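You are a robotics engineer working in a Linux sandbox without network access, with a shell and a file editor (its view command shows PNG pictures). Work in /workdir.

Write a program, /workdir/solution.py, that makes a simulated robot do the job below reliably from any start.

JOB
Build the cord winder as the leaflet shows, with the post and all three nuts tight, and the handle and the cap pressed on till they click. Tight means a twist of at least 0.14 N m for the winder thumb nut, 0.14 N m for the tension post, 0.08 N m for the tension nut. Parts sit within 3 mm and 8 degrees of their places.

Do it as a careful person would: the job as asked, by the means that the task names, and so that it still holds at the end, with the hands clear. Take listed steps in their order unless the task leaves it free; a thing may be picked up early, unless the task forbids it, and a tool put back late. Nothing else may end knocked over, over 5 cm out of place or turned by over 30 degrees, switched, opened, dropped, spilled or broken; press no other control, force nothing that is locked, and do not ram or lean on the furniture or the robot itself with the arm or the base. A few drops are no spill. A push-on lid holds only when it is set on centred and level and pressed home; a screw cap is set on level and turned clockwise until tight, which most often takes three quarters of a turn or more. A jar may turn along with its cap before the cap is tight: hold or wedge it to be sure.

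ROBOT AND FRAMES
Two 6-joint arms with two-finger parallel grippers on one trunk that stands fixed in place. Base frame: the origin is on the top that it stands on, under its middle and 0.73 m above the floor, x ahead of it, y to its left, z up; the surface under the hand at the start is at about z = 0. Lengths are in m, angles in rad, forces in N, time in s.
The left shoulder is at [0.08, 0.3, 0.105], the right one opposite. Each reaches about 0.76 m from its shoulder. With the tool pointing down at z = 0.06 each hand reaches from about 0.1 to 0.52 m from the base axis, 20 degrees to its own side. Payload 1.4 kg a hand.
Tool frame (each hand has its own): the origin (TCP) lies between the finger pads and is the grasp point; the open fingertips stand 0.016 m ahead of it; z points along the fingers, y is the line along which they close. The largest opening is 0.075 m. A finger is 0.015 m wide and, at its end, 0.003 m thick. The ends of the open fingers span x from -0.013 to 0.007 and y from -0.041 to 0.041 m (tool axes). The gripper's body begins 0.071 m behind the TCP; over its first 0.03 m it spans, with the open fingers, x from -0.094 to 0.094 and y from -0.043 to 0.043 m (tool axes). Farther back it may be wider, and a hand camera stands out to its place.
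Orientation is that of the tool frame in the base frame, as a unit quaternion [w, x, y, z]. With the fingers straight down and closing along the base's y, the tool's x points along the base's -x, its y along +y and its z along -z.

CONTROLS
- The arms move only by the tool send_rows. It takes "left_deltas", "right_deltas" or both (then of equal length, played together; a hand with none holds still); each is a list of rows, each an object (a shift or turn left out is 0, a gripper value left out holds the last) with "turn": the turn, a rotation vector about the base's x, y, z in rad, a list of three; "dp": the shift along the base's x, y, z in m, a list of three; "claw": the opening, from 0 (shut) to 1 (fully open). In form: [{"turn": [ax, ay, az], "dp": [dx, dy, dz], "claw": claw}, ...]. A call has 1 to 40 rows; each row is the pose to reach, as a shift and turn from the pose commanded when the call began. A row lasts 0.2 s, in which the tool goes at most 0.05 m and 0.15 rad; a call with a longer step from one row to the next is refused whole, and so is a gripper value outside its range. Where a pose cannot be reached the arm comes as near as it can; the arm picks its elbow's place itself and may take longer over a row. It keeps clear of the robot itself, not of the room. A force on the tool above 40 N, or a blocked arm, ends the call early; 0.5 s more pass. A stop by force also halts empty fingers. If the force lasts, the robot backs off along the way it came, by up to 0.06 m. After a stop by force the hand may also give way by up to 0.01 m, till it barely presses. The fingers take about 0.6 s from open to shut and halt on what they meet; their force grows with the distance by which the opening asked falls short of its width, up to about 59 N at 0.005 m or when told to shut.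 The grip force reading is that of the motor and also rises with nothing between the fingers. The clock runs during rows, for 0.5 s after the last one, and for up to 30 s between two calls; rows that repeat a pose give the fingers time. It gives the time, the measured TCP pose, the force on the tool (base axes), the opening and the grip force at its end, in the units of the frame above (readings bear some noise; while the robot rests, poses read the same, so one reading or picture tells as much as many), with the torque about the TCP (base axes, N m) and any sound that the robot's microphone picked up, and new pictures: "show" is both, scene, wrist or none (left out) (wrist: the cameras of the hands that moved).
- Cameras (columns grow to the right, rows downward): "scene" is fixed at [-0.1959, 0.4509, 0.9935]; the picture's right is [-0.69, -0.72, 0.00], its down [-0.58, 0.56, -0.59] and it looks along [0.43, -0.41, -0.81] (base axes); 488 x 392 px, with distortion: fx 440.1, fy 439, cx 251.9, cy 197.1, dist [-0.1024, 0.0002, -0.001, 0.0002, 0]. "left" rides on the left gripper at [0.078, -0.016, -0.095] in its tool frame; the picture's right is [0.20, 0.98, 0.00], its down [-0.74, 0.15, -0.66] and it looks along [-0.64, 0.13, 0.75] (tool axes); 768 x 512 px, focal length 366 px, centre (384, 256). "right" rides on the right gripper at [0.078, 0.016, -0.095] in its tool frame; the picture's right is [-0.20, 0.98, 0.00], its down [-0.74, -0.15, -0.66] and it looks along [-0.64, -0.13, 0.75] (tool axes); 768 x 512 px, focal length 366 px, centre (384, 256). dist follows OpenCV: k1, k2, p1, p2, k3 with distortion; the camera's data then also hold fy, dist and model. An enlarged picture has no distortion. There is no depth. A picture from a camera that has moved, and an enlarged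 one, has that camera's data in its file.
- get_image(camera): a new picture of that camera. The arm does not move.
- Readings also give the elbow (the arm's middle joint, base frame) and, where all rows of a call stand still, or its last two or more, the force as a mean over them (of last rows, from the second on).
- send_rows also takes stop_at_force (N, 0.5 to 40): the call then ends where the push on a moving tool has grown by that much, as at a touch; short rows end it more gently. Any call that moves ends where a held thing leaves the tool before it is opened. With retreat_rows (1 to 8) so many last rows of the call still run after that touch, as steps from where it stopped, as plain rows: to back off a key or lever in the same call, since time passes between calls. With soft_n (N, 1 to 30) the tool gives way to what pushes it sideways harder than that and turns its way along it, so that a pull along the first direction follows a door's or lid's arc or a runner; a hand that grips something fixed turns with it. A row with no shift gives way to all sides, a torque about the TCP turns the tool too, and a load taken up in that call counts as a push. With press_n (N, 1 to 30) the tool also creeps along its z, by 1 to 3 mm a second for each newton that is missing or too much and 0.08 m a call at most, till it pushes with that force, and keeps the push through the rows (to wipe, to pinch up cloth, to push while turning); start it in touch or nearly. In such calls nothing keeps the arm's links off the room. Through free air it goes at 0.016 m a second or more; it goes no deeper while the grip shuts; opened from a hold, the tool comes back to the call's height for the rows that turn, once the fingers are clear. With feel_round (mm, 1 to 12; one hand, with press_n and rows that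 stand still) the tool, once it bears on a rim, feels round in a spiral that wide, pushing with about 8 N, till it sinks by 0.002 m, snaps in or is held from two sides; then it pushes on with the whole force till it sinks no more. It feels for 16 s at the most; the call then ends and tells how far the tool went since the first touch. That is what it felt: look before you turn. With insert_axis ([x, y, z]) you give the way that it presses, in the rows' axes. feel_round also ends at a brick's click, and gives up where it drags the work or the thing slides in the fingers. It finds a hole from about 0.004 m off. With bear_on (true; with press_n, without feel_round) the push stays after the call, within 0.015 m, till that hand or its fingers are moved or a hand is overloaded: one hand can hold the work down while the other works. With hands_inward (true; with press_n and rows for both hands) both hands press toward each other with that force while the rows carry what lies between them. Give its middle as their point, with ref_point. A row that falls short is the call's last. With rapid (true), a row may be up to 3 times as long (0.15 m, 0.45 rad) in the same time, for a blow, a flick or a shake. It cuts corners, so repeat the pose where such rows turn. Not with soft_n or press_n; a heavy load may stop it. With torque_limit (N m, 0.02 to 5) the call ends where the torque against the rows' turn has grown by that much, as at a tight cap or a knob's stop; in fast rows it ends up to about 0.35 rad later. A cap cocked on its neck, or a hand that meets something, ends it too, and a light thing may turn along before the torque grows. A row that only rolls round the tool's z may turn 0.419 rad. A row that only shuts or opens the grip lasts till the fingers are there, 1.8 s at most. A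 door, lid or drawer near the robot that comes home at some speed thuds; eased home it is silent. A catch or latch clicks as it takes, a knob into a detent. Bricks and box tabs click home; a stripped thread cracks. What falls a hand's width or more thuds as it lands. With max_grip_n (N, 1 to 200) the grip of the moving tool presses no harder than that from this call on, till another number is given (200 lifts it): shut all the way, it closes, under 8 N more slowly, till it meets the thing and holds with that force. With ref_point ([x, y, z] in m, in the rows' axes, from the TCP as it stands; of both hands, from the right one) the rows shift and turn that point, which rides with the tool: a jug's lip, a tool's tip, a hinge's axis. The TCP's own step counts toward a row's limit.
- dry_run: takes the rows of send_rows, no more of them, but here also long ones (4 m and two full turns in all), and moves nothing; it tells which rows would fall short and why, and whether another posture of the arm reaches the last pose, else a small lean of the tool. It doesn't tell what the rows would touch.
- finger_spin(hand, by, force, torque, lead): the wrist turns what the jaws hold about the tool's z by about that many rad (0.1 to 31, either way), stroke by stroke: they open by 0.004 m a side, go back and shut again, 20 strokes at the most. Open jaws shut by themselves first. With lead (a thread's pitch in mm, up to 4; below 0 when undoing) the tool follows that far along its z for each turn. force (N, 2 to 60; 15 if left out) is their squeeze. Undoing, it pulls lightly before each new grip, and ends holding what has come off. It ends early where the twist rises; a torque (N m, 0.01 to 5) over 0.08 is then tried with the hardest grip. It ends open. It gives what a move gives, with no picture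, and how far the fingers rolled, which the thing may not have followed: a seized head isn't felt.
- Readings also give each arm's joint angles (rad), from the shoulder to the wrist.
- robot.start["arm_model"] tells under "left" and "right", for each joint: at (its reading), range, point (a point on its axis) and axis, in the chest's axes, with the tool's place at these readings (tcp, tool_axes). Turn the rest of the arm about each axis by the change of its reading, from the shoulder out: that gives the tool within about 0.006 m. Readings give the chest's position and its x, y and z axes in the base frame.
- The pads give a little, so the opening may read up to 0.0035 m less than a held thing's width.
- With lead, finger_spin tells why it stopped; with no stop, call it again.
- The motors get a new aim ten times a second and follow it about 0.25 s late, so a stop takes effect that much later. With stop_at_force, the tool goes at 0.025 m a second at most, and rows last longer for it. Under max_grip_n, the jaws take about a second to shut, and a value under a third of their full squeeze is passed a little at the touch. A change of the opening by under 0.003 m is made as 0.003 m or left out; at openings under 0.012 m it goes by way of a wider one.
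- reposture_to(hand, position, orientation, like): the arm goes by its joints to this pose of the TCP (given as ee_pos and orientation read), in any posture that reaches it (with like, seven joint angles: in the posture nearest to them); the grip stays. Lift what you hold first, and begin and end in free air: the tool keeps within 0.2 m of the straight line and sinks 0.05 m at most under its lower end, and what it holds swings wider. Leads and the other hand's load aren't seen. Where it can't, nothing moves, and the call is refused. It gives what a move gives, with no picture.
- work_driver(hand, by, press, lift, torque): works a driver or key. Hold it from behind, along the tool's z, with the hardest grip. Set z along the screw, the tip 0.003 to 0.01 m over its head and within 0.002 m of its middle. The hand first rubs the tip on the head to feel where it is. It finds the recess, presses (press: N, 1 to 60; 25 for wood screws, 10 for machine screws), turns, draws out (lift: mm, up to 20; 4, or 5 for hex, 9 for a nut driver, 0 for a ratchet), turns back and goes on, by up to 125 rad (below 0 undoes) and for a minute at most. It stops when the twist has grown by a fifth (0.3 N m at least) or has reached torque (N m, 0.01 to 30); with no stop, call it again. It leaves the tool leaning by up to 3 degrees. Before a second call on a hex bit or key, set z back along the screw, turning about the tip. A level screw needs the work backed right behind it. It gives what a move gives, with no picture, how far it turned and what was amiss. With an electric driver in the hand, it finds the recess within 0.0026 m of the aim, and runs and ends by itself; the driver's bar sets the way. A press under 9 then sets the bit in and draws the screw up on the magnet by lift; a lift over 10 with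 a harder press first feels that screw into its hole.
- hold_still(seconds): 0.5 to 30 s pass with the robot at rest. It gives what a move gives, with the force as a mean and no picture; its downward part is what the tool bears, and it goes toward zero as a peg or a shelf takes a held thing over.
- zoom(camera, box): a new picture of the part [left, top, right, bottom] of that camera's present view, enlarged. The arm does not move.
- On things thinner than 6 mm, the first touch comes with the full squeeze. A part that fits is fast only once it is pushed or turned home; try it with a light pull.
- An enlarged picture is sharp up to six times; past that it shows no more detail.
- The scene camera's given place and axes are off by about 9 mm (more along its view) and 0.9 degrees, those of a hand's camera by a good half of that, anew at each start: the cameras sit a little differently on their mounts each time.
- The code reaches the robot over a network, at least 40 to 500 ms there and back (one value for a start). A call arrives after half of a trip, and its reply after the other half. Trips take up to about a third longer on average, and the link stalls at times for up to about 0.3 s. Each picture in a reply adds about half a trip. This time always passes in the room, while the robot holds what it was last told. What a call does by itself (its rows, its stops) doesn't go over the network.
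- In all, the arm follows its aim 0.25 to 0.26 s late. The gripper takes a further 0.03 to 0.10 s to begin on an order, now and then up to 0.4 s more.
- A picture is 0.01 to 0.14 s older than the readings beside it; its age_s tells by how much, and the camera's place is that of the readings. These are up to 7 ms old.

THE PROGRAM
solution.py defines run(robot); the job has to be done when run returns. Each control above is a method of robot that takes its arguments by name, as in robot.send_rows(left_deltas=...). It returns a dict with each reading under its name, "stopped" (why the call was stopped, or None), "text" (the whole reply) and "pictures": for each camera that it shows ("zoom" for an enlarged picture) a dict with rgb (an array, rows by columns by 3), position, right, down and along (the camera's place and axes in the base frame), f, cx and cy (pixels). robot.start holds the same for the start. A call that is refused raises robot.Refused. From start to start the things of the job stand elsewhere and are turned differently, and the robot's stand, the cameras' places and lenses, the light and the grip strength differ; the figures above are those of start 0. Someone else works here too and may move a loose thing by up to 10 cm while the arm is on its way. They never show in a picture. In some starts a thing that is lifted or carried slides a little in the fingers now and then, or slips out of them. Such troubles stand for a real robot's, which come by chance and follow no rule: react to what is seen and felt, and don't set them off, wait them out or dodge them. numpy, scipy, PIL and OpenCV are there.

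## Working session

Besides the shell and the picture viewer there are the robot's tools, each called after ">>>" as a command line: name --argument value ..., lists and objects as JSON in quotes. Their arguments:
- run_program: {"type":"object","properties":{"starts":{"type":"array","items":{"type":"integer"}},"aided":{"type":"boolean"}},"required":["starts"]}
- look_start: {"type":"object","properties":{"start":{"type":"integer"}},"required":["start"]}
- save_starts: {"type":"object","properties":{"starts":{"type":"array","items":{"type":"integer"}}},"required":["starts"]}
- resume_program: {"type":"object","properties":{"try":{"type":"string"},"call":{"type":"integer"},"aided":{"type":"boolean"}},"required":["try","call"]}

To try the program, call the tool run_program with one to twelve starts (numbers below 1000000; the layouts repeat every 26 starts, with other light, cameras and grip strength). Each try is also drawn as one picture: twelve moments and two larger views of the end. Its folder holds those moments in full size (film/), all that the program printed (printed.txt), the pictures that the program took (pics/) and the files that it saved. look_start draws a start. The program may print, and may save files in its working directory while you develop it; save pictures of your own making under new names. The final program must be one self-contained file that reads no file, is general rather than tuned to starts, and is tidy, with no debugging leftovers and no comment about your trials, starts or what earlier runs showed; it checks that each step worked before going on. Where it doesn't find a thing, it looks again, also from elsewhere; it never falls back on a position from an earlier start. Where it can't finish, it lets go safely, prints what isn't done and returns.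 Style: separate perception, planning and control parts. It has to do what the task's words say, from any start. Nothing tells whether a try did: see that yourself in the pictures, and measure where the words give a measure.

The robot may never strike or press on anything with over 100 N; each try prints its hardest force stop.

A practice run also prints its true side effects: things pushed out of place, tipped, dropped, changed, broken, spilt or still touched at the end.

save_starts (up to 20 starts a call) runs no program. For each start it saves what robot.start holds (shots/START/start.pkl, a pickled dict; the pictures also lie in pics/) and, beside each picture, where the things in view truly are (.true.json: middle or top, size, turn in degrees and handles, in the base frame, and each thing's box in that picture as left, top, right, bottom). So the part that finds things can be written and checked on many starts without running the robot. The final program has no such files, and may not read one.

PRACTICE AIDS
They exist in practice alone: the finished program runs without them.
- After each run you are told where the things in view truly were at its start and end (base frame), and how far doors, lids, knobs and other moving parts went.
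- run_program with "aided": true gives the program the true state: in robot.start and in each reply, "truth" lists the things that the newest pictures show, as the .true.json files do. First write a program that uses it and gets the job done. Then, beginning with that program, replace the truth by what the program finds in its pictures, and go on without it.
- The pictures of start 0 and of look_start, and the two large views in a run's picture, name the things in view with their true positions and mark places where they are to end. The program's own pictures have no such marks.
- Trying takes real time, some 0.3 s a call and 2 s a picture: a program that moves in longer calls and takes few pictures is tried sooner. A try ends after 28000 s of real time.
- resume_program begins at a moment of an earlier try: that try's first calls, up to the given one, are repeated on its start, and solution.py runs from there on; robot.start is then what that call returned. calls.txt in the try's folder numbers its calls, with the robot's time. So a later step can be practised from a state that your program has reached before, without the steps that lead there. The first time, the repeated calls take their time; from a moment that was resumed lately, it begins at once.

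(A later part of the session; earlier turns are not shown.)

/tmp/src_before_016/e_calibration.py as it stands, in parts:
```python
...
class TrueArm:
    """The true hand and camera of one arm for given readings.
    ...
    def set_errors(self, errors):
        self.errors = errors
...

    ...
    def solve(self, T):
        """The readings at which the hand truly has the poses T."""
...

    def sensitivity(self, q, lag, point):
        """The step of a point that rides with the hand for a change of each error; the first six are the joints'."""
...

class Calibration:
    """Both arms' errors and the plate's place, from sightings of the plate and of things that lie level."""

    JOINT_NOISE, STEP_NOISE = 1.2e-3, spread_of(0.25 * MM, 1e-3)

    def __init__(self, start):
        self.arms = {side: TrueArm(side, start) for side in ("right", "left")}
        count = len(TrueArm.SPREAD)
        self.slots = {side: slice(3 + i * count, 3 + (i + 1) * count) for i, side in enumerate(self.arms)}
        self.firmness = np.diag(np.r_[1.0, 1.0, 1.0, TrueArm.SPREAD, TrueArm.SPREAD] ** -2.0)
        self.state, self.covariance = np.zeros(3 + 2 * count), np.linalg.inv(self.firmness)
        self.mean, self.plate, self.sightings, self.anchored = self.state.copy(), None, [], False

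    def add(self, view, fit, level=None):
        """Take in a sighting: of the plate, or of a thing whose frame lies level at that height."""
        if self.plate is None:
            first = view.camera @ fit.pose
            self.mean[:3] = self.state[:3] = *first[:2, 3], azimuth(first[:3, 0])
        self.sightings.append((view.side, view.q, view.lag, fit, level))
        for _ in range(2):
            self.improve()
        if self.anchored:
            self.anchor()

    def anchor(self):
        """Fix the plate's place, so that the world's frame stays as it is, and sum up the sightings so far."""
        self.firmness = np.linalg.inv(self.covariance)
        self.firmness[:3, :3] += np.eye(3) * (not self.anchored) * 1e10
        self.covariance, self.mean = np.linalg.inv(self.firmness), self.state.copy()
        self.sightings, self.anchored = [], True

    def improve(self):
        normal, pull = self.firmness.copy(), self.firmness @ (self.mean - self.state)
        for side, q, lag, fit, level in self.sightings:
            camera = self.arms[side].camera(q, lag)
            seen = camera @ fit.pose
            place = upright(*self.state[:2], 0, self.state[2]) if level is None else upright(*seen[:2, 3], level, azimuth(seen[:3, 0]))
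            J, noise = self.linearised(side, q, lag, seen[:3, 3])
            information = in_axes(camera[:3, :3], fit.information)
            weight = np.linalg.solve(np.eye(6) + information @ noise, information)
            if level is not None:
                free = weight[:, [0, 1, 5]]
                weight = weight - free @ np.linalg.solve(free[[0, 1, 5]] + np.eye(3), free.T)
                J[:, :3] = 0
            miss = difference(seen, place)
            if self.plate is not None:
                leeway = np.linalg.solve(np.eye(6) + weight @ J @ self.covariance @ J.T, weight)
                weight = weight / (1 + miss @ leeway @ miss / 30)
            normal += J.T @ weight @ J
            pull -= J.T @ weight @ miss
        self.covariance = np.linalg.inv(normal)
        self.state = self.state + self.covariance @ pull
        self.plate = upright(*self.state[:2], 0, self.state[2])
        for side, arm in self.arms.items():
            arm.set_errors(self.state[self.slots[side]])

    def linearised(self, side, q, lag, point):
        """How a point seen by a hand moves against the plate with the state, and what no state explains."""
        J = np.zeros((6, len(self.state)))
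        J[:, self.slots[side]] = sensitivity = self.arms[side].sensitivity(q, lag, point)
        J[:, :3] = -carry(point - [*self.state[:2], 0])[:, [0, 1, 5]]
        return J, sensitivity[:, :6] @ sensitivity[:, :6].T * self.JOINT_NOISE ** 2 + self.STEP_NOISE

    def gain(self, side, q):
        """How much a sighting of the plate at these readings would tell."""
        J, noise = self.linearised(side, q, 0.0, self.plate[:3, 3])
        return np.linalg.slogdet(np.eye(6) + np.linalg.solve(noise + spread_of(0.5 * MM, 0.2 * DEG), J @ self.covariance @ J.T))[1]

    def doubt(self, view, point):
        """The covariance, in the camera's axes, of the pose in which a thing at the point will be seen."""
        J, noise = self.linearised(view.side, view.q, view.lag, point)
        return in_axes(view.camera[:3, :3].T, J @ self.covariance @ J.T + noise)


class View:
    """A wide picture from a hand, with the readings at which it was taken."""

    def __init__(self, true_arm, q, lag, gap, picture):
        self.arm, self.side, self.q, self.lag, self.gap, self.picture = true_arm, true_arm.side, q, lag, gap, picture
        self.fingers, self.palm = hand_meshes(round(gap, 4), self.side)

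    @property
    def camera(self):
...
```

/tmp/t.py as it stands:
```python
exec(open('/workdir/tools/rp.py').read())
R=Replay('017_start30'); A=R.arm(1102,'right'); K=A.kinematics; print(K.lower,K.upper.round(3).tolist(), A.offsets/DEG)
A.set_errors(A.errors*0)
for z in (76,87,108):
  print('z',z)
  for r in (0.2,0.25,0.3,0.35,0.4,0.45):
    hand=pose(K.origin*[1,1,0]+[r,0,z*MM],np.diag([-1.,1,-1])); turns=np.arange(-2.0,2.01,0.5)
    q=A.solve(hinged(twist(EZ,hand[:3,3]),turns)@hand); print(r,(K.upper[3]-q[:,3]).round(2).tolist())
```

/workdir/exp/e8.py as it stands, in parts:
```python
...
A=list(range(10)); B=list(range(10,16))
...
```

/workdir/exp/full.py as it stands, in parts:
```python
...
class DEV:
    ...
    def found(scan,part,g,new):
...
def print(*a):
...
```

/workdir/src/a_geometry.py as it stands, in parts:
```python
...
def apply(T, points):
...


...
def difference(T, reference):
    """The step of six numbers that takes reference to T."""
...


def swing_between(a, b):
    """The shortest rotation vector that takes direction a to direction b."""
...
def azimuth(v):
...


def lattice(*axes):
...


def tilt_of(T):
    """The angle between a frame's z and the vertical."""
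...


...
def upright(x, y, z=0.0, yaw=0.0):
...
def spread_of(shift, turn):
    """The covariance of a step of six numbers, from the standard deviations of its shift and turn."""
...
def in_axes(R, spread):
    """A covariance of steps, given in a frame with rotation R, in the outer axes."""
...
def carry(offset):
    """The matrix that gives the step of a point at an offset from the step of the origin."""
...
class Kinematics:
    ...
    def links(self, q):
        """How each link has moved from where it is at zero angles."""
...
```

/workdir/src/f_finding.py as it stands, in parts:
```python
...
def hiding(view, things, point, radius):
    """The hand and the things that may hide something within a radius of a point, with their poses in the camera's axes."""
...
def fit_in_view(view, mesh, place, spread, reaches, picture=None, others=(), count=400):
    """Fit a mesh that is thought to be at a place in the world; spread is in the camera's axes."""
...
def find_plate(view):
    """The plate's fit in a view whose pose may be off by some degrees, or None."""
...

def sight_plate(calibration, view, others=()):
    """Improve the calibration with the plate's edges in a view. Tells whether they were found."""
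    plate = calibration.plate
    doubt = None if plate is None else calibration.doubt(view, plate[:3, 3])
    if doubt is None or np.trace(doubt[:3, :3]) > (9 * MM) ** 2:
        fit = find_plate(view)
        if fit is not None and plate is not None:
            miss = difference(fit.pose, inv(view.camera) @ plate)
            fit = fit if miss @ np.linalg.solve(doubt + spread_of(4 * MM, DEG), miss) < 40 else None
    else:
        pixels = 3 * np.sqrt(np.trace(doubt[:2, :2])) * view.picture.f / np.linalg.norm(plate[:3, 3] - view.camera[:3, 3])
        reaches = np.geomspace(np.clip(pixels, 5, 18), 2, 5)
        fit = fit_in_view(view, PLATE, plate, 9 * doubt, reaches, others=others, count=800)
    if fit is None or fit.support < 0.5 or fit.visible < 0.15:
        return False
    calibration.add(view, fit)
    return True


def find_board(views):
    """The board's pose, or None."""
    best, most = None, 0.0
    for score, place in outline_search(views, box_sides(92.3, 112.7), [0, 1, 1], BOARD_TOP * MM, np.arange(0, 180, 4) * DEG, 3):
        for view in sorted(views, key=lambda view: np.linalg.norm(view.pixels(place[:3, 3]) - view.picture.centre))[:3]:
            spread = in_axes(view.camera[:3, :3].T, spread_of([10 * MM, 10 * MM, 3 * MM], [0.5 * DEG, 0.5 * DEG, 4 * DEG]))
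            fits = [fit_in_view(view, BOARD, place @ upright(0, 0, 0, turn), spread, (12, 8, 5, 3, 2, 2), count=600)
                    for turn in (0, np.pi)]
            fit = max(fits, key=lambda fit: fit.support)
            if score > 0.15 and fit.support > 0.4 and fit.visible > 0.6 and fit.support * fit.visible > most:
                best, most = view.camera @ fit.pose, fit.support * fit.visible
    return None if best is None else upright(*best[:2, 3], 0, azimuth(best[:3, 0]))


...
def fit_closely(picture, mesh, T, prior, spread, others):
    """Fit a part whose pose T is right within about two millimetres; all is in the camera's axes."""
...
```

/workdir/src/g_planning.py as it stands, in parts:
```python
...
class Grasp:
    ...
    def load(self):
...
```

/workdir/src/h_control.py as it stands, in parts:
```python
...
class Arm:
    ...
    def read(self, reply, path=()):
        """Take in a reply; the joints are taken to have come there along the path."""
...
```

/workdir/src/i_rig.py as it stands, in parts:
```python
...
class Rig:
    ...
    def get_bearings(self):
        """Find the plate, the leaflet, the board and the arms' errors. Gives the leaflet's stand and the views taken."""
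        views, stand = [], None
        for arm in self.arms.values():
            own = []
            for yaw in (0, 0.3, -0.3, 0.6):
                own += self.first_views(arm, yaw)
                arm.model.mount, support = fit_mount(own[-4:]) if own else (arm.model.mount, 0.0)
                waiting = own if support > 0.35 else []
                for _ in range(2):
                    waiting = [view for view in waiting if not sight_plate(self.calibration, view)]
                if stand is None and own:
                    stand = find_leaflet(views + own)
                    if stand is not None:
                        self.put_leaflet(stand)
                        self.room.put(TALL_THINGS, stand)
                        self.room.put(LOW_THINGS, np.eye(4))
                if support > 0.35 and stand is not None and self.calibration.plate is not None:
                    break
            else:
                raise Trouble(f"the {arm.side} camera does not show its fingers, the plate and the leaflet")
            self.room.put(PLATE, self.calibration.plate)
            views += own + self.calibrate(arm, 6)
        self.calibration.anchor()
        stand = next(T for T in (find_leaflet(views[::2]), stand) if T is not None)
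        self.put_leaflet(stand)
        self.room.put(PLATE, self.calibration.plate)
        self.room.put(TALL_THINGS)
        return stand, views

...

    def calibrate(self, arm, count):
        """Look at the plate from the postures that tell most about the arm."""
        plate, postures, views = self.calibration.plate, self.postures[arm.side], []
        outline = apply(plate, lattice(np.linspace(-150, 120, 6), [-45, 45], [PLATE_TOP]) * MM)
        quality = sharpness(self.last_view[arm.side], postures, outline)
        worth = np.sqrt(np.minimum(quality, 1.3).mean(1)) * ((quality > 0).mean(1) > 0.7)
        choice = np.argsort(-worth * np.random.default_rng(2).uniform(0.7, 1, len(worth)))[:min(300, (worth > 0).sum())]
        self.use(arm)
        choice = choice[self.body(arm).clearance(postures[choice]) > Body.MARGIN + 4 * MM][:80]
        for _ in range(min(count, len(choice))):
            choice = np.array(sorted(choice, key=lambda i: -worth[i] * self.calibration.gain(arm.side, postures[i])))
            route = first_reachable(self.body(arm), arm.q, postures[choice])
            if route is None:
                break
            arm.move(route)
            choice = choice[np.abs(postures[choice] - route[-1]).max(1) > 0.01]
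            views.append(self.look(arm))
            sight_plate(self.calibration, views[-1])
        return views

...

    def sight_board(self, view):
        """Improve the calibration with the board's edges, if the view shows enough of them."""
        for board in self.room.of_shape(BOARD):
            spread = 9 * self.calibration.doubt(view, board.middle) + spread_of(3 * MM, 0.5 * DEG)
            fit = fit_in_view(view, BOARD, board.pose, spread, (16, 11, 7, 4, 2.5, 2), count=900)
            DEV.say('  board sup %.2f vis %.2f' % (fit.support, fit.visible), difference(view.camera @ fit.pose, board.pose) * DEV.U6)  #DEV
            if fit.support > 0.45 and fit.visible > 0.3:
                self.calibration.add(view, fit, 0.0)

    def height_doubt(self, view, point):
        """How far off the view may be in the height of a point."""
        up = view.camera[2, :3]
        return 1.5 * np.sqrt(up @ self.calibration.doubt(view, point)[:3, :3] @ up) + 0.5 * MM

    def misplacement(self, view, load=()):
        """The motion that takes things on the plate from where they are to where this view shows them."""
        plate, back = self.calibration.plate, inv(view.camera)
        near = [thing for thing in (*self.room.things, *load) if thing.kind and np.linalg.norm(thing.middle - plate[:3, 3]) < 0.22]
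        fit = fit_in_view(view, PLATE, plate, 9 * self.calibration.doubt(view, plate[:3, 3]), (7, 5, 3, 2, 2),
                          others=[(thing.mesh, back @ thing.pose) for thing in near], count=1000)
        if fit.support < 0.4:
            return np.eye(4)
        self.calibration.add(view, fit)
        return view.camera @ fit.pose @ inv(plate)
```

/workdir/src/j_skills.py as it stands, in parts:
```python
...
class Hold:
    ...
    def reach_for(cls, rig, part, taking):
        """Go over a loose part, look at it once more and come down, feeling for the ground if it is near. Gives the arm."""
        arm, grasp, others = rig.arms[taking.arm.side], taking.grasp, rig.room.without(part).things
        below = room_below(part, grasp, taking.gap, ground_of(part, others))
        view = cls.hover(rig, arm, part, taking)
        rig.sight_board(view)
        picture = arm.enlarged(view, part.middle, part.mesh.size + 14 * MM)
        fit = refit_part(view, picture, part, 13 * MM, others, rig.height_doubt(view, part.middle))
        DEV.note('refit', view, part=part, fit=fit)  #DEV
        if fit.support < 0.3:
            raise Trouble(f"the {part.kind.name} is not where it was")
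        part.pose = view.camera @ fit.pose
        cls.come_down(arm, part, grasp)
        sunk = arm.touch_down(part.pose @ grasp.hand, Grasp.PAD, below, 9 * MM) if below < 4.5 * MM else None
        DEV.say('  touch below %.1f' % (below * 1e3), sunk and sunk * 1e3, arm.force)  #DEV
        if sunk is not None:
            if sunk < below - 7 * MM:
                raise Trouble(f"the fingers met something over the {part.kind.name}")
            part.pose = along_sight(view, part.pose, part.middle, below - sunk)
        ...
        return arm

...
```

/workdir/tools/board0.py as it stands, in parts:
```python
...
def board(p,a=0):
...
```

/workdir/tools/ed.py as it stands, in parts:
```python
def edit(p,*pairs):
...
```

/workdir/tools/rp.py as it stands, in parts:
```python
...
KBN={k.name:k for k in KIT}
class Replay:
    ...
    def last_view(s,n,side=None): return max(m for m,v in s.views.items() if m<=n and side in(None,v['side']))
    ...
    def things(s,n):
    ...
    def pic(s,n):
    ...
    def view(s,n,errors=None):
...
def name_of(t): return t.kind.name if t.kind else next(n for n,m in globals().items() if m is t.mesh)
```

```bash
cd /workdir && cp -r src /tmp/src_before_018 && cat > /tmp/e7.py <<'E'
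exec(open('/workdir/tools/ed.py').read())
edit('e_calibration.py',(('class Calibration:','class View:'),'''class Calibration:
    """Both arms' errors and the places of two landmarks, the plate and the board, from sightings of these."""

    JOINT_NOISE, STEP_NOISE, BOARD_DRIFT = 1.2e-3, spread_of(0.25 * MM, 1e-3), np.diag([0.2 * MM, 0.2 * MM, 1e-3]) ** 2

    def __init__(self, start):
        self.arms = {side: TrueArm(side, start) for side in ("right", "left")}
        count = len(TrueArm.SPREAD)
        self.slots = {PLATE: slice(0, 3), BOARD: slice(3, 6), "right": slice(6, 6 + count), "left": slice(6 + count, None)}
        self.covariance = np.diag(np.r_[1.0, 1.0, 1.0, 15 * MM, 15 * MM, 3 * DEG, TrueArm.SPREAD, TrueArm.SPREAD] ** 2)
        self.state, self.firmness = np.zeros(len(self.covariance)), np.linalg.inv(self.covariance)
        self.mean, self.marks, self.sightings, self.anchored = self.state.copy(), set(), [], False

    def place(self, mark):
        """The pose of a landmark, or None if it has not been seen."""
        x, y, yaw = self.state[self.slots[mark]]
        return upright(x, y, 0, yaw) if mark in self.marks else None

    @property
    def plate(self):
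        return self.place(PLATE)

    def guess(self, mark, T):
        """Begin with a rough pose of a landmark."""
        self.mean[self.slots[mark]] = self.state[self.slots[mark]] = *T[:2, 3], azimuth(T[:3, 0])
        self.marks.add(mark)

    def add(self, view, fit, mark):
        """Take in a sighting of a landmark."""
        if mark not in self.marks:
            self.guess(mark, view.camera @ fit.pose)
        self.sightings.append((view.side, view.q, view.lag, fit, mark))
        for _ in range(2):
            self.improve()
        if self.anchored:
            self.anchor()

    def anchor(self):
        """Fix the plate's place, so that the world's frame stays as it is, and sum up the sightings so far."""
        self.covariance[self.slots[BOARD], self.slots[BOARD]] += self.BOARD_DRIFT
        self.firmness = np.linalg.inv(self.covariance)
        self.firmness[:3, :3] += np.eye(3) * (not self.anchored) * 1e10
        self.covariance, self.mean = np.linalg.inv(self.firmness), self.state.copy()
        self.sightings, self.anchored = [], True

    def improve(self):
        normal, pull = self.firmness.copy(), self.firmness @ (self.mean - self.state)
        for side, q, lag, fit, mark in self.sightings:
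            camera = self.arms[side].camera(q, lag)
            seen = camera @ fit.pose
            J, noise = self.linearised(side, q, lag, seen[:3, 3], mark)
            information = in_axes(camera[:3, :3], fit.information)
            weight = np.linalg.solve(np.eye(6) + information @ noise, information)
            miss = difference(seen, self.place(mark))
            leeway = np.linalg.solve(np.eye(6) + weight @ J @ self.covariance @ J.T, weight)
            weight = weight / (1 + miss @ leeway @ miss / 30)
            normal += J.T @ weight @ J
            pull -= J.T @ weight @ miss
        self.covariance = np.linalg.inv(normal)
        self.state = self.state + self.covariance @ pull
        for side, arm in self.arms.items():
            arm.set_errors(self.state[self.slots[side]])

    def linearised(self, side, q, lag, point, mark):
        """How a point seen by a hand moves against a landmark with the state, and what no state explains."""
        J = np.zeros((6, len(self.state)))
        J[:, self.slots[side]] = sensitivity = self.arms[side].sensitivity(q, lag, point)
        J[:, self.slots[mark]] = -carry(point - self.place(mark)[:3, 3])[:, [0, 1, 5]]
        return J, sensitivity[:, :6] @ sensitivity[:, :6].T * self.JOINT_NOISE ** 2 + self.STEP_NOISE

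    def gain(self, side, q, mark):
        """How much a sighting of a landmark at these readings would tell."""
        J, noise = self.linearised(side, q, 0.0, self.place(mark)[:3, 3], mark)
        return np.linalg.slogdet(np.eye(6) + np.linalg.solve(noise + spread_of(0.5 * MM, 0.2 * DEG), J @ self.covariance @ J.T))[1]

    def doubt(self, view, point, mark=PLATE):
        """The covariance, in the camera's axes, of the pose in which a thing at a point on a landmark will be seen."""
        J, noise = self.linearised(view.side, view.q, view.lag, point, mark)
        return in_axes(view.camera[:3, :3].T, J @ self.covariance @ J.T + noise)


'''))
edit('f_finding.py',(('def sight_plate(','def find_board('),'''def sight_mark(calibration, view, mark, things=()):
    """Improve the calibration with the edges of the plate or the board in a view. Tells whether they were found."""
    place, back = calibration.place(mark), inv(view.camera)
    doubt = None if place is None else calibration.doubt(view, place[:3, 3], mark)
    if mark is PLATE and (doubt is None or np.trace(doubt[:3, :3]) > (9 * MM) ** 2):
        fit = find_plate(view)
        if fit is not None and place is not None:
            miss = difference(fit.pose, back @ place)
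            fit = fit if miss @ np.linalg.solve(doubt + spread_of(4 * MM, DEG), miss) < 40 else None
    else:
        pixels = 3 * np.sqrt(np.trace(doubt[:2, :2])) * view.picture.f / np.linalg.norm(place[:3, 3] - view.camera[:3, 3])
        reaches = np.geomspace(np.clip(pixels, 6, 24), 2, 6)
        others = [(thing.mesh, back @ thing.pose) for thing in things if np.linalg.norm(thing.middle - place[:3, 3]) < 0.22]
        fit = fit_in_view(view, mark, place, 9 * doubt, reaches, others=others, count=800)
    DEV.say('  board sup %.2f vis %.2f' % (fit.support, fit.visible), mark is PLATE, difference(view.camera @ fit.pose, place) * DEV.U6) if fit and place is not None else 0  #DEV
    if fit is None or fit.support < 0.5 or fit.visible < 0.15:
        return False
    calibration.add(view, fit, mark)
    return True


'''))
edit('i_rig.py',
 ('not sight_plate(self.calibration, view)]','not sight_mark(self.calibration, view, PLATE)]'),
 ('self.calibrate(arm, 6)','self.calibrate(arm, PLATE, 6)'),
 (('    def calibrate(','        quality ='),'''    def calibrate(self, arm, mark, count):
        """Look at the plate or the board from the postures that tell most about the arm."""
        postures, views = self.postures[arm.side], []
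        low, high = mark.vertices.min(0), mark.vertices.max(0)
        outline = apply(self.calibration.place(mark), lattice(*np.linspace(0.93 * low[:2], 0.93 * high[:2], 4).T, [BOARD_TOP * MM]))
'''),
 ('self.calibration.gain(arm.side, postures[i])','self.calibration.gain(arm.side, postures[i], mark)'),
 ('            sight_plate(self.calibration, views[-1])\n','            self.sight_marks(views[-1])\n'),
 (('    def sight_board(','    def height_doubt('),'''    def sight_marks(self, view):
        """Improve the calibration with what a view shows of the plate and the board."""
        for mark in (PLATE, BOARD)[:len(self.calibration.marks)]:
            sight_mark(self.calibration, view, mark, [thing for thing in self.room.things if thing.kind])
            self.room.put(mark, self.calibration.place(mark))

'''),
 ('self.calibration.add(view, fit)','self.calibration.add(view, fit, PLATE)'))
edit('j_skills.py',('rig.sight_board(view)','rig.sight_marks(view)'))
E
python /tmp/e7.py; cat tools/ed.py; cat > tools/t16.py <<'E'
# replay the calibration with/without the board and compare fitted parts with the truth
exec(open('/workdir/tools/rp.py').read())
class DEV:
    U6=np.array([1e3]*3+[1/DEG]*3)
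    def say(*a): pass
KN={'thumb nut':'winder thumb nut'}
for run in sys.argv[1:]:
    R=Replay(run); C=Calibration(R.start); ns=sorted(R.views)
    for s in C.arms: C.arms[s].mount=R.views[R.last_view(10**6,s)]['mount']
    first=min(n for n,kw in R.notes('found')); board=next(T for n in ns for k,T in R.views[n]['things'] if k=='BOARD').astype(float)
    notes={}
    for n,kw in R.notes('inspect')+R.notes('refit'): notes[kw['view']]=(n,kw)
    old,new=[],[]
    for n in ns:
        v=R.views[n]; view=View(C.arms[v['side']],v['q'],v['lag'],v['gap'],R.pic(n))
        if n>first-3 and not C.anchored: C.anchor(); C.guess(BOARD,board)
        for m in (PLATE,BOARD)[:max(len(C.marks),1)]: sight_mark(C,view,m,[t for t in R.things(n) if t.kind])
        if n in notes and notes[n][1]['fit'] and notes[n][1]['fit'][1]>0.5:
            m,kw=notes[n]; kind=KBN[kw['kind']]; pc=apply(kw['fit'][0],kind.mesh.centre)
            tr=[np.array(t['centre']) for t in R.calls[n][2].get('truth',[]) if t['name']==KN.get(kind.name,kind.name)]
            if not tr: continue
            out=[]
            for cam in (R.arm(n,errors=kw['errors']).camera(v['q'],v['lag']),view.camera):
                p=apply(cam,pc); t=min(tr,key=lambda t:np.linalg.norm(t-p)); s=p-cam[:3,3]; p=p+s*(t-p)[2]/s[2]; out.append((p-t)[:2]*1e3)
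            old.append(out[0]); new.append(out[1])
            if max(np.linalg.norm(out[0]),np.linalg.norm(out[1]))>14 and len(sys.argv)<3: print(n,kind.name,t*1e3,*out)
    f=lambda a: np.percentile(np.linalg.norm(a-np.median(a,0),axis=1),[50,90,100])
    print(run,len(old),'old',f(np.array(old)),'new',f(np.array(new)),np.median(old,0),np.median(new,0))
E
time python tools/t16.py 017_start36
```

```text
def edit(p,*pairs):
    p='/workdir/src/'+p; s=open(p).read()
    for a,b in pairs:
        if isinstance(a,tuple):
            assert s.count(a[0])==1,(p,a,s.count(a[0]))
            i=s.index(a[0]); j=s.index(a[1],i+1) if a[1] else len(s); s=s[:i]+b+s[j:]
        else:
            assert s.count(a)==1,(p,a,s.count(a)); s=s.replace(a,b)
    open(p,'w').write(s)
132 idler gear [355.  36.  10.] [-15.7  -5.3] [-15.7  -5. ]
136 idler gear [355.  36.  10.] [-14.3  -1.6] [-15.1  -2.9]
176 crank wheel [ 86. 109.  31.] [-14.3   5.8] [-14.5   2.5]
179 crank wheel [ 86. 109.  31.] [-13.6   4.1] [-15.1   2.3]
220 crank handle [ 175. -118.    9.] [-16.7   0.6] [-17.5  -0.8]
223 crank handle [ 175. -118.    9.] [-19.3  -1.4] [-18.4  -2.5]
227 crank handle [ 175. -118.    9.] [-10.9   2.8] [-14.7  -0.5]
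237 crank handle [ 175. -118.    9.] [-17.3   0.3] [-18.5  -0.7]
241 crank handle [ 175. -118.    9.] [-17.5  -2.3] [-17.5  -2.2]
261 crank handle [157.  22.   9.] [-15.8  -1.3] [-16.   -1.1]
265 crank handle [157.  22.   9.] [-16.4   3.6] [-15.8   0.7]
308 idler cap [ 94. -98.   6.] [-16.8   0.7] [-16.7  -1.3]
311 idler cap [ 94. -98.   6.] [-18.1   0.8] [-18.4  -0.2]
339 thumb nut [436. -91.   7.] [-17.2  -4.9] [-17.5  -5. ]
342 thumb nut [436. -91.   7.] [-17.9  -6. ] [-17.4  -5.1]
459 drive flange [ 744. -226.    6.] [-20.5  -9. ] [-18.   -7.9]
465 tension spring [ 682. -209.    7.] [14.7 -5. ] [17.3 -3.7]
478 cord guide [ 666. -284.   41.] [7.5 9.8] [11.8 14.2]
497 drive flange [ 744. -226.    6.] [-18.3 -10.1] [-16.5  -8.7]
537 drive flange [ 744. -226.    6.] [ 3.2 11.1] [ 5.3 14.9]
551 drive flange [ 744. -226.    6.] [ 4.1 12.8] [ 6.3 16.8]
565 drive flange [ 744. -226.    6.] [ 6.9 17.4] [ 9.1 21.3]
577 drive flange [ 744. -226.    6.] [-19.7  -9.9] [-18.   -8.7]
606 drive flange [ 744. -226.    6.] [-19.8 -11.1] [-17.9  -9.5]
621 drive flange [ 744. -226.    6.] [-18.7 -10.9] [-17.1  -8.3]
635 drive flange [ 744. -226.    6.] [ 0.4 17. ] [ 2.2 21.6]
649 drive flange [ 744. -226.    6.] [ 0.4 16.3] [ 2.2 20.9]
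017_start36 50 old [11.9 17.1 21.8] new [13.4 20.4 25.5] [-6.3  0.1] [-4.3 -0.4]
real	0m9.999s
user	0m9.793s
sys	0m0.279s
```

```bash
cd /workdir && sed -e 's/if max(np.linalg.norm(out\[0\]).*/if n>455 and n<600: print(n,kind.name[:9],view.camera[:3,3]*1e3,v["q"].round(2).tolist(),"old",(apply(R.arm(n,errors=kw["errors"]).camera(v["q"],v["lag"]),pc)-t)*1e3,"new",(apply(view.camera,pc)-t)*1e3)/' tools/t16.py > /tmp/t.py; python /tmp/t.py 017_start36;  W=500 C=3 python tools/pics.py 017_start36 a 459 460 533 534 537 538; python tools/calls.py 017_start36 536 542 | cut -c1-150
```

```text
459 drive fla [ 586.3 -176.8  188.1] [0.01, 0.55, -0.01, -1.46, 0.09, -1.88] old [-20.   -9.2  -0.7] new [-18.7  -7.6   0.9]
462 tension s [ 569.3 -163.5  166.4] [0.04, 0.79, -0.59, -0.81, 0.08, -1.37] old [-8.6 -6.   4.1] new [-7.7 -4.4  6.1]
465 tension s [ 534.9 -205.2   89.4] [0.17, 0.95, -0.81, -0.9, -0.07, -0.16] old [ 5.3 -4.5  4.8] new [ 5.5 -3.1  5.9]
475 cord guid [ 560.9 -348.8  192.3] [0.14, 0.79, -0.74, -0.65, -0.04, 1.29] old [-2.1 -1.5 -0.1] new [-2.  -0.7  0.7]
478 cord guid [ 551.1 -384.    76.5] [-0.15, 0.88, -0.66, -0.94, 0.71, 0.67] old [-1.7  1.5  2.6] new [-1.3  2.5  3.7]
497 drive fla [ 610.1 -174.7  188.5] [0.02, 0.64, -0.15, -1.41, 0.09, -1.88] old [-18.1 -10.2  -0.4] new [-17.2  -8.3   1.1]
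501 tension s [ 572.2 -165.   168.3] [0.03, 0.81, -0.62, -0.8, 0.08, -1.36] old [-7.5 -5.6  3.9] new [-6.9 -3.9  5.7]
504 tension s [ 546.  -275.6   81. ] [0.08, 0.92, -0.72, -0.98, 0.33, 0.31] old [-1.6 -2.   4.3] new [-1.5 -0.8  5.1]
513 drive fla [ 660.7 -368.7   80.9] [0.08, 1.06, -0.7, -1.37, 0.04, 1.28] old [-5.7 -0.6  0.9] new [-4.9  0.6  2.2]
521 drive fla [ 576.8 -230.4  167.2] [-0.13, 0.85, -0.49, -1.19, 0.49, -1.28] old [-11.   -7.8   3.6] new [-10.4  -6.3   4.9]
524 tension s [ 589.4 -158.1  172.2] [0.04, 0.94, -0.87, -0.67, 0.08, -1.37] old [-1.5 -3.7  6.9] new [-1.  -1.9  8.6]
527 tension s [ 545.1 -165.6   81.4] [0.22, 0.93, -0.74, -0.98, -0.28, -0.41] old [-5.5 -4.2  6.9] new [-5.4 -2.7  7.7]
533 drive fla [ 613.5 -309.3  191.5] [-0.25, 1.17, -0.97, -0.85, 0.86, -1.56] old [-1.4 -3.6  9.8] new [-0.8 -2.3 11. ]
537 drive fla [ 660.3 -368.3   84.8] [0.09, 1.05, -0.71, -1.36, 0.04, 1.28] old [-5.8 -4.8  7.9] new [-5.1 -3.5  9.2]
547 drive fla [ 618.  -305.5  194.8] [-0.25, 1.21, -1.06, -0.8, 0.86, -1.57] old [ 1.2 -2.4 11.1] new [ 2.  -1.2 13.1]
551 drive fla [ 663.5 -370.6   83. ] [0.08, 1.07, -0.73, -1.35, 0.04, 1.29] old [-5.3 -4.8  8.4] new [-4.6 -3.5  9.7]
561 drive fla [ 617.9 -305.7  192.1] [-0.25, 1.21, -1.06, -0.79, 0.85, -1.57] old [ 1.2 -2.  11.1] new [ 1.7 -0.7 12.3]
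565 drive fla [ 664.2 -369.6   84.8] [0.08, 1.07, -0.74, -1.35, 0.04, 1.29] old [-4.7 -4.2 10.3] new [-4.  -2.8 11.6]
574 drive fla [ 577.  -232.8  179.6] [-0.13, 0.84, -0.53, -1.14, 0.49, -1.27] old [-10.2  -7.8   3.6] new [-9.7 -6.3  4.9]
577 drive fla [ 616.8 -114.3  171.7] [0.2, 0.6, -0.11, -1.39, -0.35, -2.02] old [-19.3 -10.4  -0.6] new [-18.4  -8.3   0.6]
583 tension s [ 571.8 -161.2  167.6] [0.03, 0.81, -0.62, -0.79, 0.07, -1.37] old [-8.  -5.4  4.8] new [-7.4 -3.9  6.5]
586 tension s [ 545.7 -275.2   79.6] [0.08, 0.91, -0.7, -0.99, 0.32, 0.31] old [-3.3 -2.8  5.1] new [-3.2 -1.6  5.7]
017_start36 50 old [11.9 17.1 21.8] new [13.4 20.4 25.5] [-6.3  0.1] [-4.3 -0.4]
536 r 15 claw 0.00 dp [  31.7    7.9 -208.4] p [ 759.8 -275.7   70.9] q 0.087 1.052 0.000 0.864 0.208 1.536 -1.281 F [ 1.  -0.1  1.4] gap 0.0  
539 r 5  dp [ 13.2  -4.4 -11.6] p [ 770.4 -276.8   51.9] q 0.082 1.150 0.000 0.745 0.237 1.531 -1.269 F [-8.5 -0.5  0.6] gap 0.0  
540 r 1  dp [ 2.5  2.5 13.1] p [ 773.1 -274.2   55.5] q 0.086 1.152 0.000 0.740 0.222 1.532 -1.269 F [-2.7 -0.2 -0.3] gap 0.0  
541 r 6  dp [ -2.6  -2.4 -34.1] p [ 774.7 -276.8   46. ] q 0.082 1.164 0.000 0.761 0.182 1.529 -1.269 F [-1.4  0.6  2.8] gap 0.0  
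542 r 1  dp [ 3.6  2.1 23.5] p [ 775.  -276.6   47.8] q 0.082 1.161 0.000 0.763 0.180 1.531 -1.269 F [-3.2 -0.1  0.9] gap 0.0  
```

View /workdir/v/a.png

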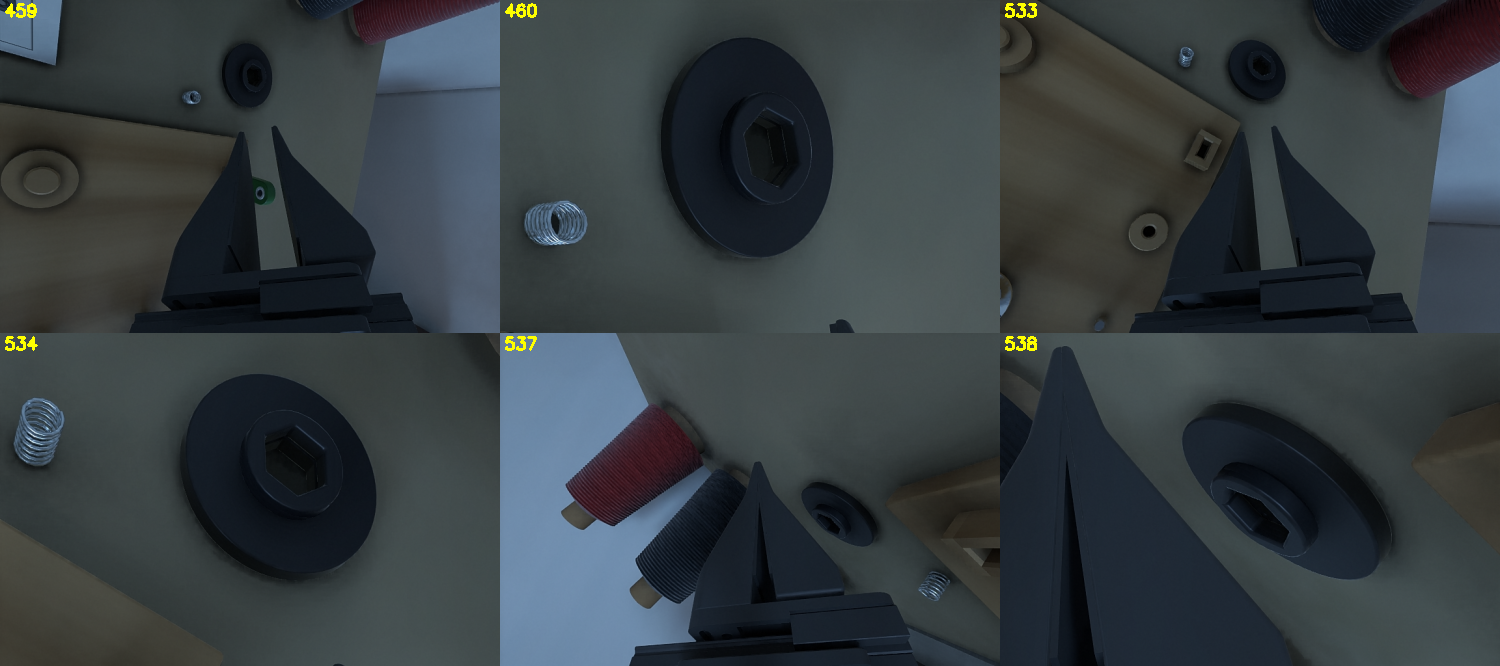

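```bash
cd /workdir && cat > tools/t17.py <<'E'
# collect free 6-dof fits of plate, board and large parts with their true places
exec(open('/workdir/tools/rp.py').read())
for run in sys.argv[1:]:
    R=Replay(run); out=[]
    notes={kw['view']:(n,kw) for n,kw in R.notes('found')+R.notes('inspect')+R.notes('refit') if kw['fit'] and kw['fit'][1]>0.5 and kw['kind'] in('drive flange','top flange','cord guide','idler gear','crank wheel','reel pinion','reel core','thumb nut','tension nut')}
    for n,v in R.views.items():
        view=R.view(n); things=R.things(n); back=inv(view.camera); others=[(t.mesh,back@t.pose) for t in things if t.kind]
        for t in things:
            if t.mesh in (PLATE,BOARD):
                f=fit_in_view(view,t.mesh,t.pose,spread_of(8*MM,2*DEG),(14,10,7,4,2.5,2,2),others=others,count=800)
                if f.support>0.6 and f.visible>0.3: out.append((n,v['side'],v['q'],v['lag'],name_of(t),f.pose,f.information,None))
        if n in notes:
            m,kw=notes[n]; kind=KBN[kw['kind']]; p=apply(view.camera@kw['fit'][0],kind.mesh.centre)
            tr=[t for t in R.calls[n][2].get('truth',[]) if t['name'].endswith(kind.name) and t['tilt']<2 and np.linalg.norm(t['centre']-p)<0.04]
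            if tr and R.calls[m][0]=='zoom':
                T=kw['fit'][0]; f=fit_closely(R.pic(m),kind.mesh,T,T,spread_of(20*MM,10*DEG),hiding(view,[t for t in things if t.kind is not kind],p,kind.mesh.size))
                if f.support>0.55 and tilt_of(view.camera@f.pose)<0.1: out.append((n,v['side'],v['q'],v['lag'],kind.name,f.pose,f.information,np.array(tr[0]['centre'])))
    last={s:R.views[R.last_view(10**6,s)] for s in('left','right')}
    pickle.dump((R.start,out,last),open('/tmp/cal_%s.pkl'%run,'wb')); print(run,len(out))
E
python tools/t17.py 017_start36 017_start27 017_start38 & python tools/t17.py 017_start37 017_start28 016_start3; wait
cat > tools/t18.py <<'E'
exec(open('/workdir/tools/rp.py').read())
from scipy.optimize import least_squares
np.set_printoptions(precision=1)
for run in sys.argv[2:]:
  start,out,last=pickle.load(open('/tmp/cal_%s.pkl'%run,'rb')); side='right'
  out=[o for o in out if o[1]==side]; A=TrueArm(side,start); A.mount=last[side]['mount']; A.set_errors(last[side]['errors'])
  P0={k:np.median([[*(T:=A.camera(o[2],o[3])@o[5])[:2,3],azimuth(T[:3,0])] for o in out if o[4]==k],0) for k in('PLATE','BOARD')}
  W=[]
  for n,s,q,lag,name,T,I,c in out:
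      cam=A.camera(q,lag); S=A.sensitivity(q,lag,(cam@T)[:3,3])[:,:6]; C=np.linalg.inv(in_axes(cam[:3,:3],I)+np.eye(6)*1e-3)+S@S.T*1.2e-3**2+spread_of(0.25*MM if c is None else 0.6*MM,1e-3 if c is None else 5e-3)
      if c is not None: C[5,5]+=100
      W.append(np.linalg.cholesky(np.linalg.inv(C)).T)
  N=len(TrueArm.SPREAD)
  for mode in sys.argv[1].split(','):
    ex={'none':np.zeros(12)+1e-9,'gain':np.r_[[0.02]*6,[1e-9]*6],'len':np.r_[[1e-9]*6,[4*MM]*6],'sin':np.ones(12)*DEG,'sag':np.zeros(12)+1e-9}[mode]
    SP=TrueArm.SPREAD.copy()
    if mode=='sag': SP[12:16]*=4
    def res(x,raw=False):
        A.set_errors(x[:N]*SP); e=x[N:N+12]*ex; Q=np.array([o[2] for o in out]); LG=np.array([o[3] for o in out])
        Q2=Q+(e[:6]*np.sin(Q)+e[6:]*(np.cos(Q)-1) if mode=='sin' else e[:6]*Q); cams=A.camera(Q2,LG)
        if mode=='len':
            L=A.links(Q2,LG); cams[:,:3,3]+=L[:,1,:3,:3]@e[6:9]+L[:,2,:3,:3]@e[9:]
        r=[];rw=[]
        for o,cam,w in zip(out,cams,W):
            seen=cam@o[5]
            if o[7] is None: p=P0[o[4]]+(x[-6:-3] if o[4]=='PLATE' else x[-3:])*0.01; d=difference(seen,upright(p[0],p[1],0,p[2]))
            else: d=np.r_[apply(seen,KBN[o[4]].mesh.centre)-o[7],swing_between(EZ,seen[:3,2])]
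            r.append(w@d); rw.append(d)
        return np.array(rw) if raw else np.r_[x[:N+12],np.concatenate(r)]
    s=least_squares(res,np.zeros(N+18),loss='soft_l1',f_scale=2,max_nfev=15)
    print(run,mode,len(out),'cost %.0f prior %.0f'%(2*s.cost,(s.x[:N+12]**2).sum()),'off',A.offsets/DEG,'sag',A.sag/DEG,'base',A.errors[16:19]*1e3,A.errors[19:22]/DEG,s.x[N:N+12] if mode in('gain','len','sin') else '')
    d=res(s.x,True); far=[i for i,o in enumerate(out) if o[2][2]<-0.6]; print('   far',len(far),d[far].mean(0)*[1e3,1e3,1e3,57,57,57], 'plate est-true',(P0['PLATE']-(P0['PLATE']+s.x[-6:-3]*0.01))*[1e3,1e3,57])
  e=last[side]['errors']; print('   run had off',e[:6]/DEG,'sag',e[12:16]/DEG,'base',e[16:19]*1e3,e[19:22]/DEG)
E
python tools/t18.py none,sag,gain,len 017_start36 017_start38 | cut -c1-260
```

```text
017_start36 79
017_start27 134
017_start38 135
017_start37 142
017_start28 138
016_start3 386
017_start36 none 60 cost 1342 prior 153 off [-0.6  0.4  1.1  5.8 -0.6  2. ] sag [ 1.2  3.7 -0.6 -0.3] base [ 17.5   6.6 -10.9] [-0.3 -1.6 -0.1] 
   far 15 [ 4.9  0.2  1.9  0.3 -0.3  0. ] plate est-true [-11.7  -1.9  -0.1]
017_start36 sag 60 cost 1312 prior 95 off [-0.6  0.4  1.2  5.6 -0.6  2. ] sag [ 1.2  4.9 -0.7 -0.3] base [ 17.6   6.6 -10.4] [-0.3 -1.6 -0.1] 
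   far 15 [ 4.8  0.2  1.6  0.2 -0.3  0. ] plate est-true [-11.9  -1.9  -0.1]
017_start36 gain 60 cost 1221 prior 232 off [-0.6  0.4  1.4  5.3 -0.5  2. ] sag [-3.2  5.  -0.2 -0.4] base [17.6  5.7 -9.5] [-0.5 -1.6 -0.1] [-0.1  3.  -0.5 -0.3  0.2  0.   0.   0.  -0.  -0.  -0.  -0. ]
   far 15 [ 4.2  0.5  0.8  0.2 -0.2  0. ] plate est-true [-12.6  -1.6  -0. ]
017_start36 len 60 cost 1258 prior 147 off [-0.6  1.   0.2  5.8 -0.6  2. ] sag [ 0.9  2.7 -0.5 -0.4] base [ 19.8   6.6 -11.5] [-0.5 -1.5 -0.1] [-0.   0.  -0.   0.   0.   0.   0.2  0.  -0.6 -1.3  0.   0.6]
   far 15 [ 3.5  0.7  2.1  0.1 -0.6  0. ] plate est-true [-13.6  -1.8  -0. ]
   run had off [-0.6  1.5  1.   4.7 -0.7  2. ] sag [ 0.   0.  -0.7 -0.6] base [ 2.4  2.5 -1.8] [-0.2 -1.7 -0.3]
017_start38 none 124 cost 814 prior 50 off [-0.5  0.1  0.1  4.   1.6  4. ] sag [ 0.4 -0.3 -0.7 -0.6] base [16.   3.6 -4.1] [-0.4 -0.5 -0.1] 
   far 5 [-0.3 -0.2  0.3 -0.   0.   0.1] plate est-true [-13.4 -14.4  -2.5]
017_start38 sag 124 cost 810 prior 46 off [-0.5  0.1  0.   4.   1.6  4. ] sag [ 0.4 -0.4 -0.7 -0.6] base [16.   3.6 -4.1] [-0.4 -0.5 -0.1] 
   far 5 [-0.3 -0.2  0.3 -0.   0.   0.1] plate est-true [-13.4 -14.4  -2.5]
017_start38 gain 124 cost 801 prior 50 off [-0.5 -0.  -0.   4.1  1.6  4. ] sag [-0.1  0.1 -0.6 -0.4] base [16.1  3.7 -4.7] [-0.4 -0.5 -0.1] [ 0.   0.5  0.1 -0.1 -0.1 -0.   0.   0.   0.  -0.   0.  -0. ]
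   far 5 [-0.2 -0.3  0.2 -0.1 -0.   0. ] plate est-true [-13.4 -14.4  -2.5]
017_start38 len 124 cost 809 prior 50 off [-0.5  0.2  0.5  3.5  1.6  4. ] sag [ 0.3 -0.3 -0.7 -0.6] base [16.   3.7 -4.7] [-0.4 -0.5 -0.1] [ 0.  -0.   0.   0.   0.  -0.  -0.1 -0.   0.1 -0.2 -0.   0.6]
   far 5 [-0.2 -0.2  0.3 -0.1 -0.   0.1] plate est-true [-13.4 -14.3  -2.5]
   run had off [-2.8  0.1 -0.   4.   1.7  3.8] sag [ 0.2 -0.3 -0.7 -0.4] base [ 1.3  0.7 -4.7] [-0.4 -0.5 -0.4]
```

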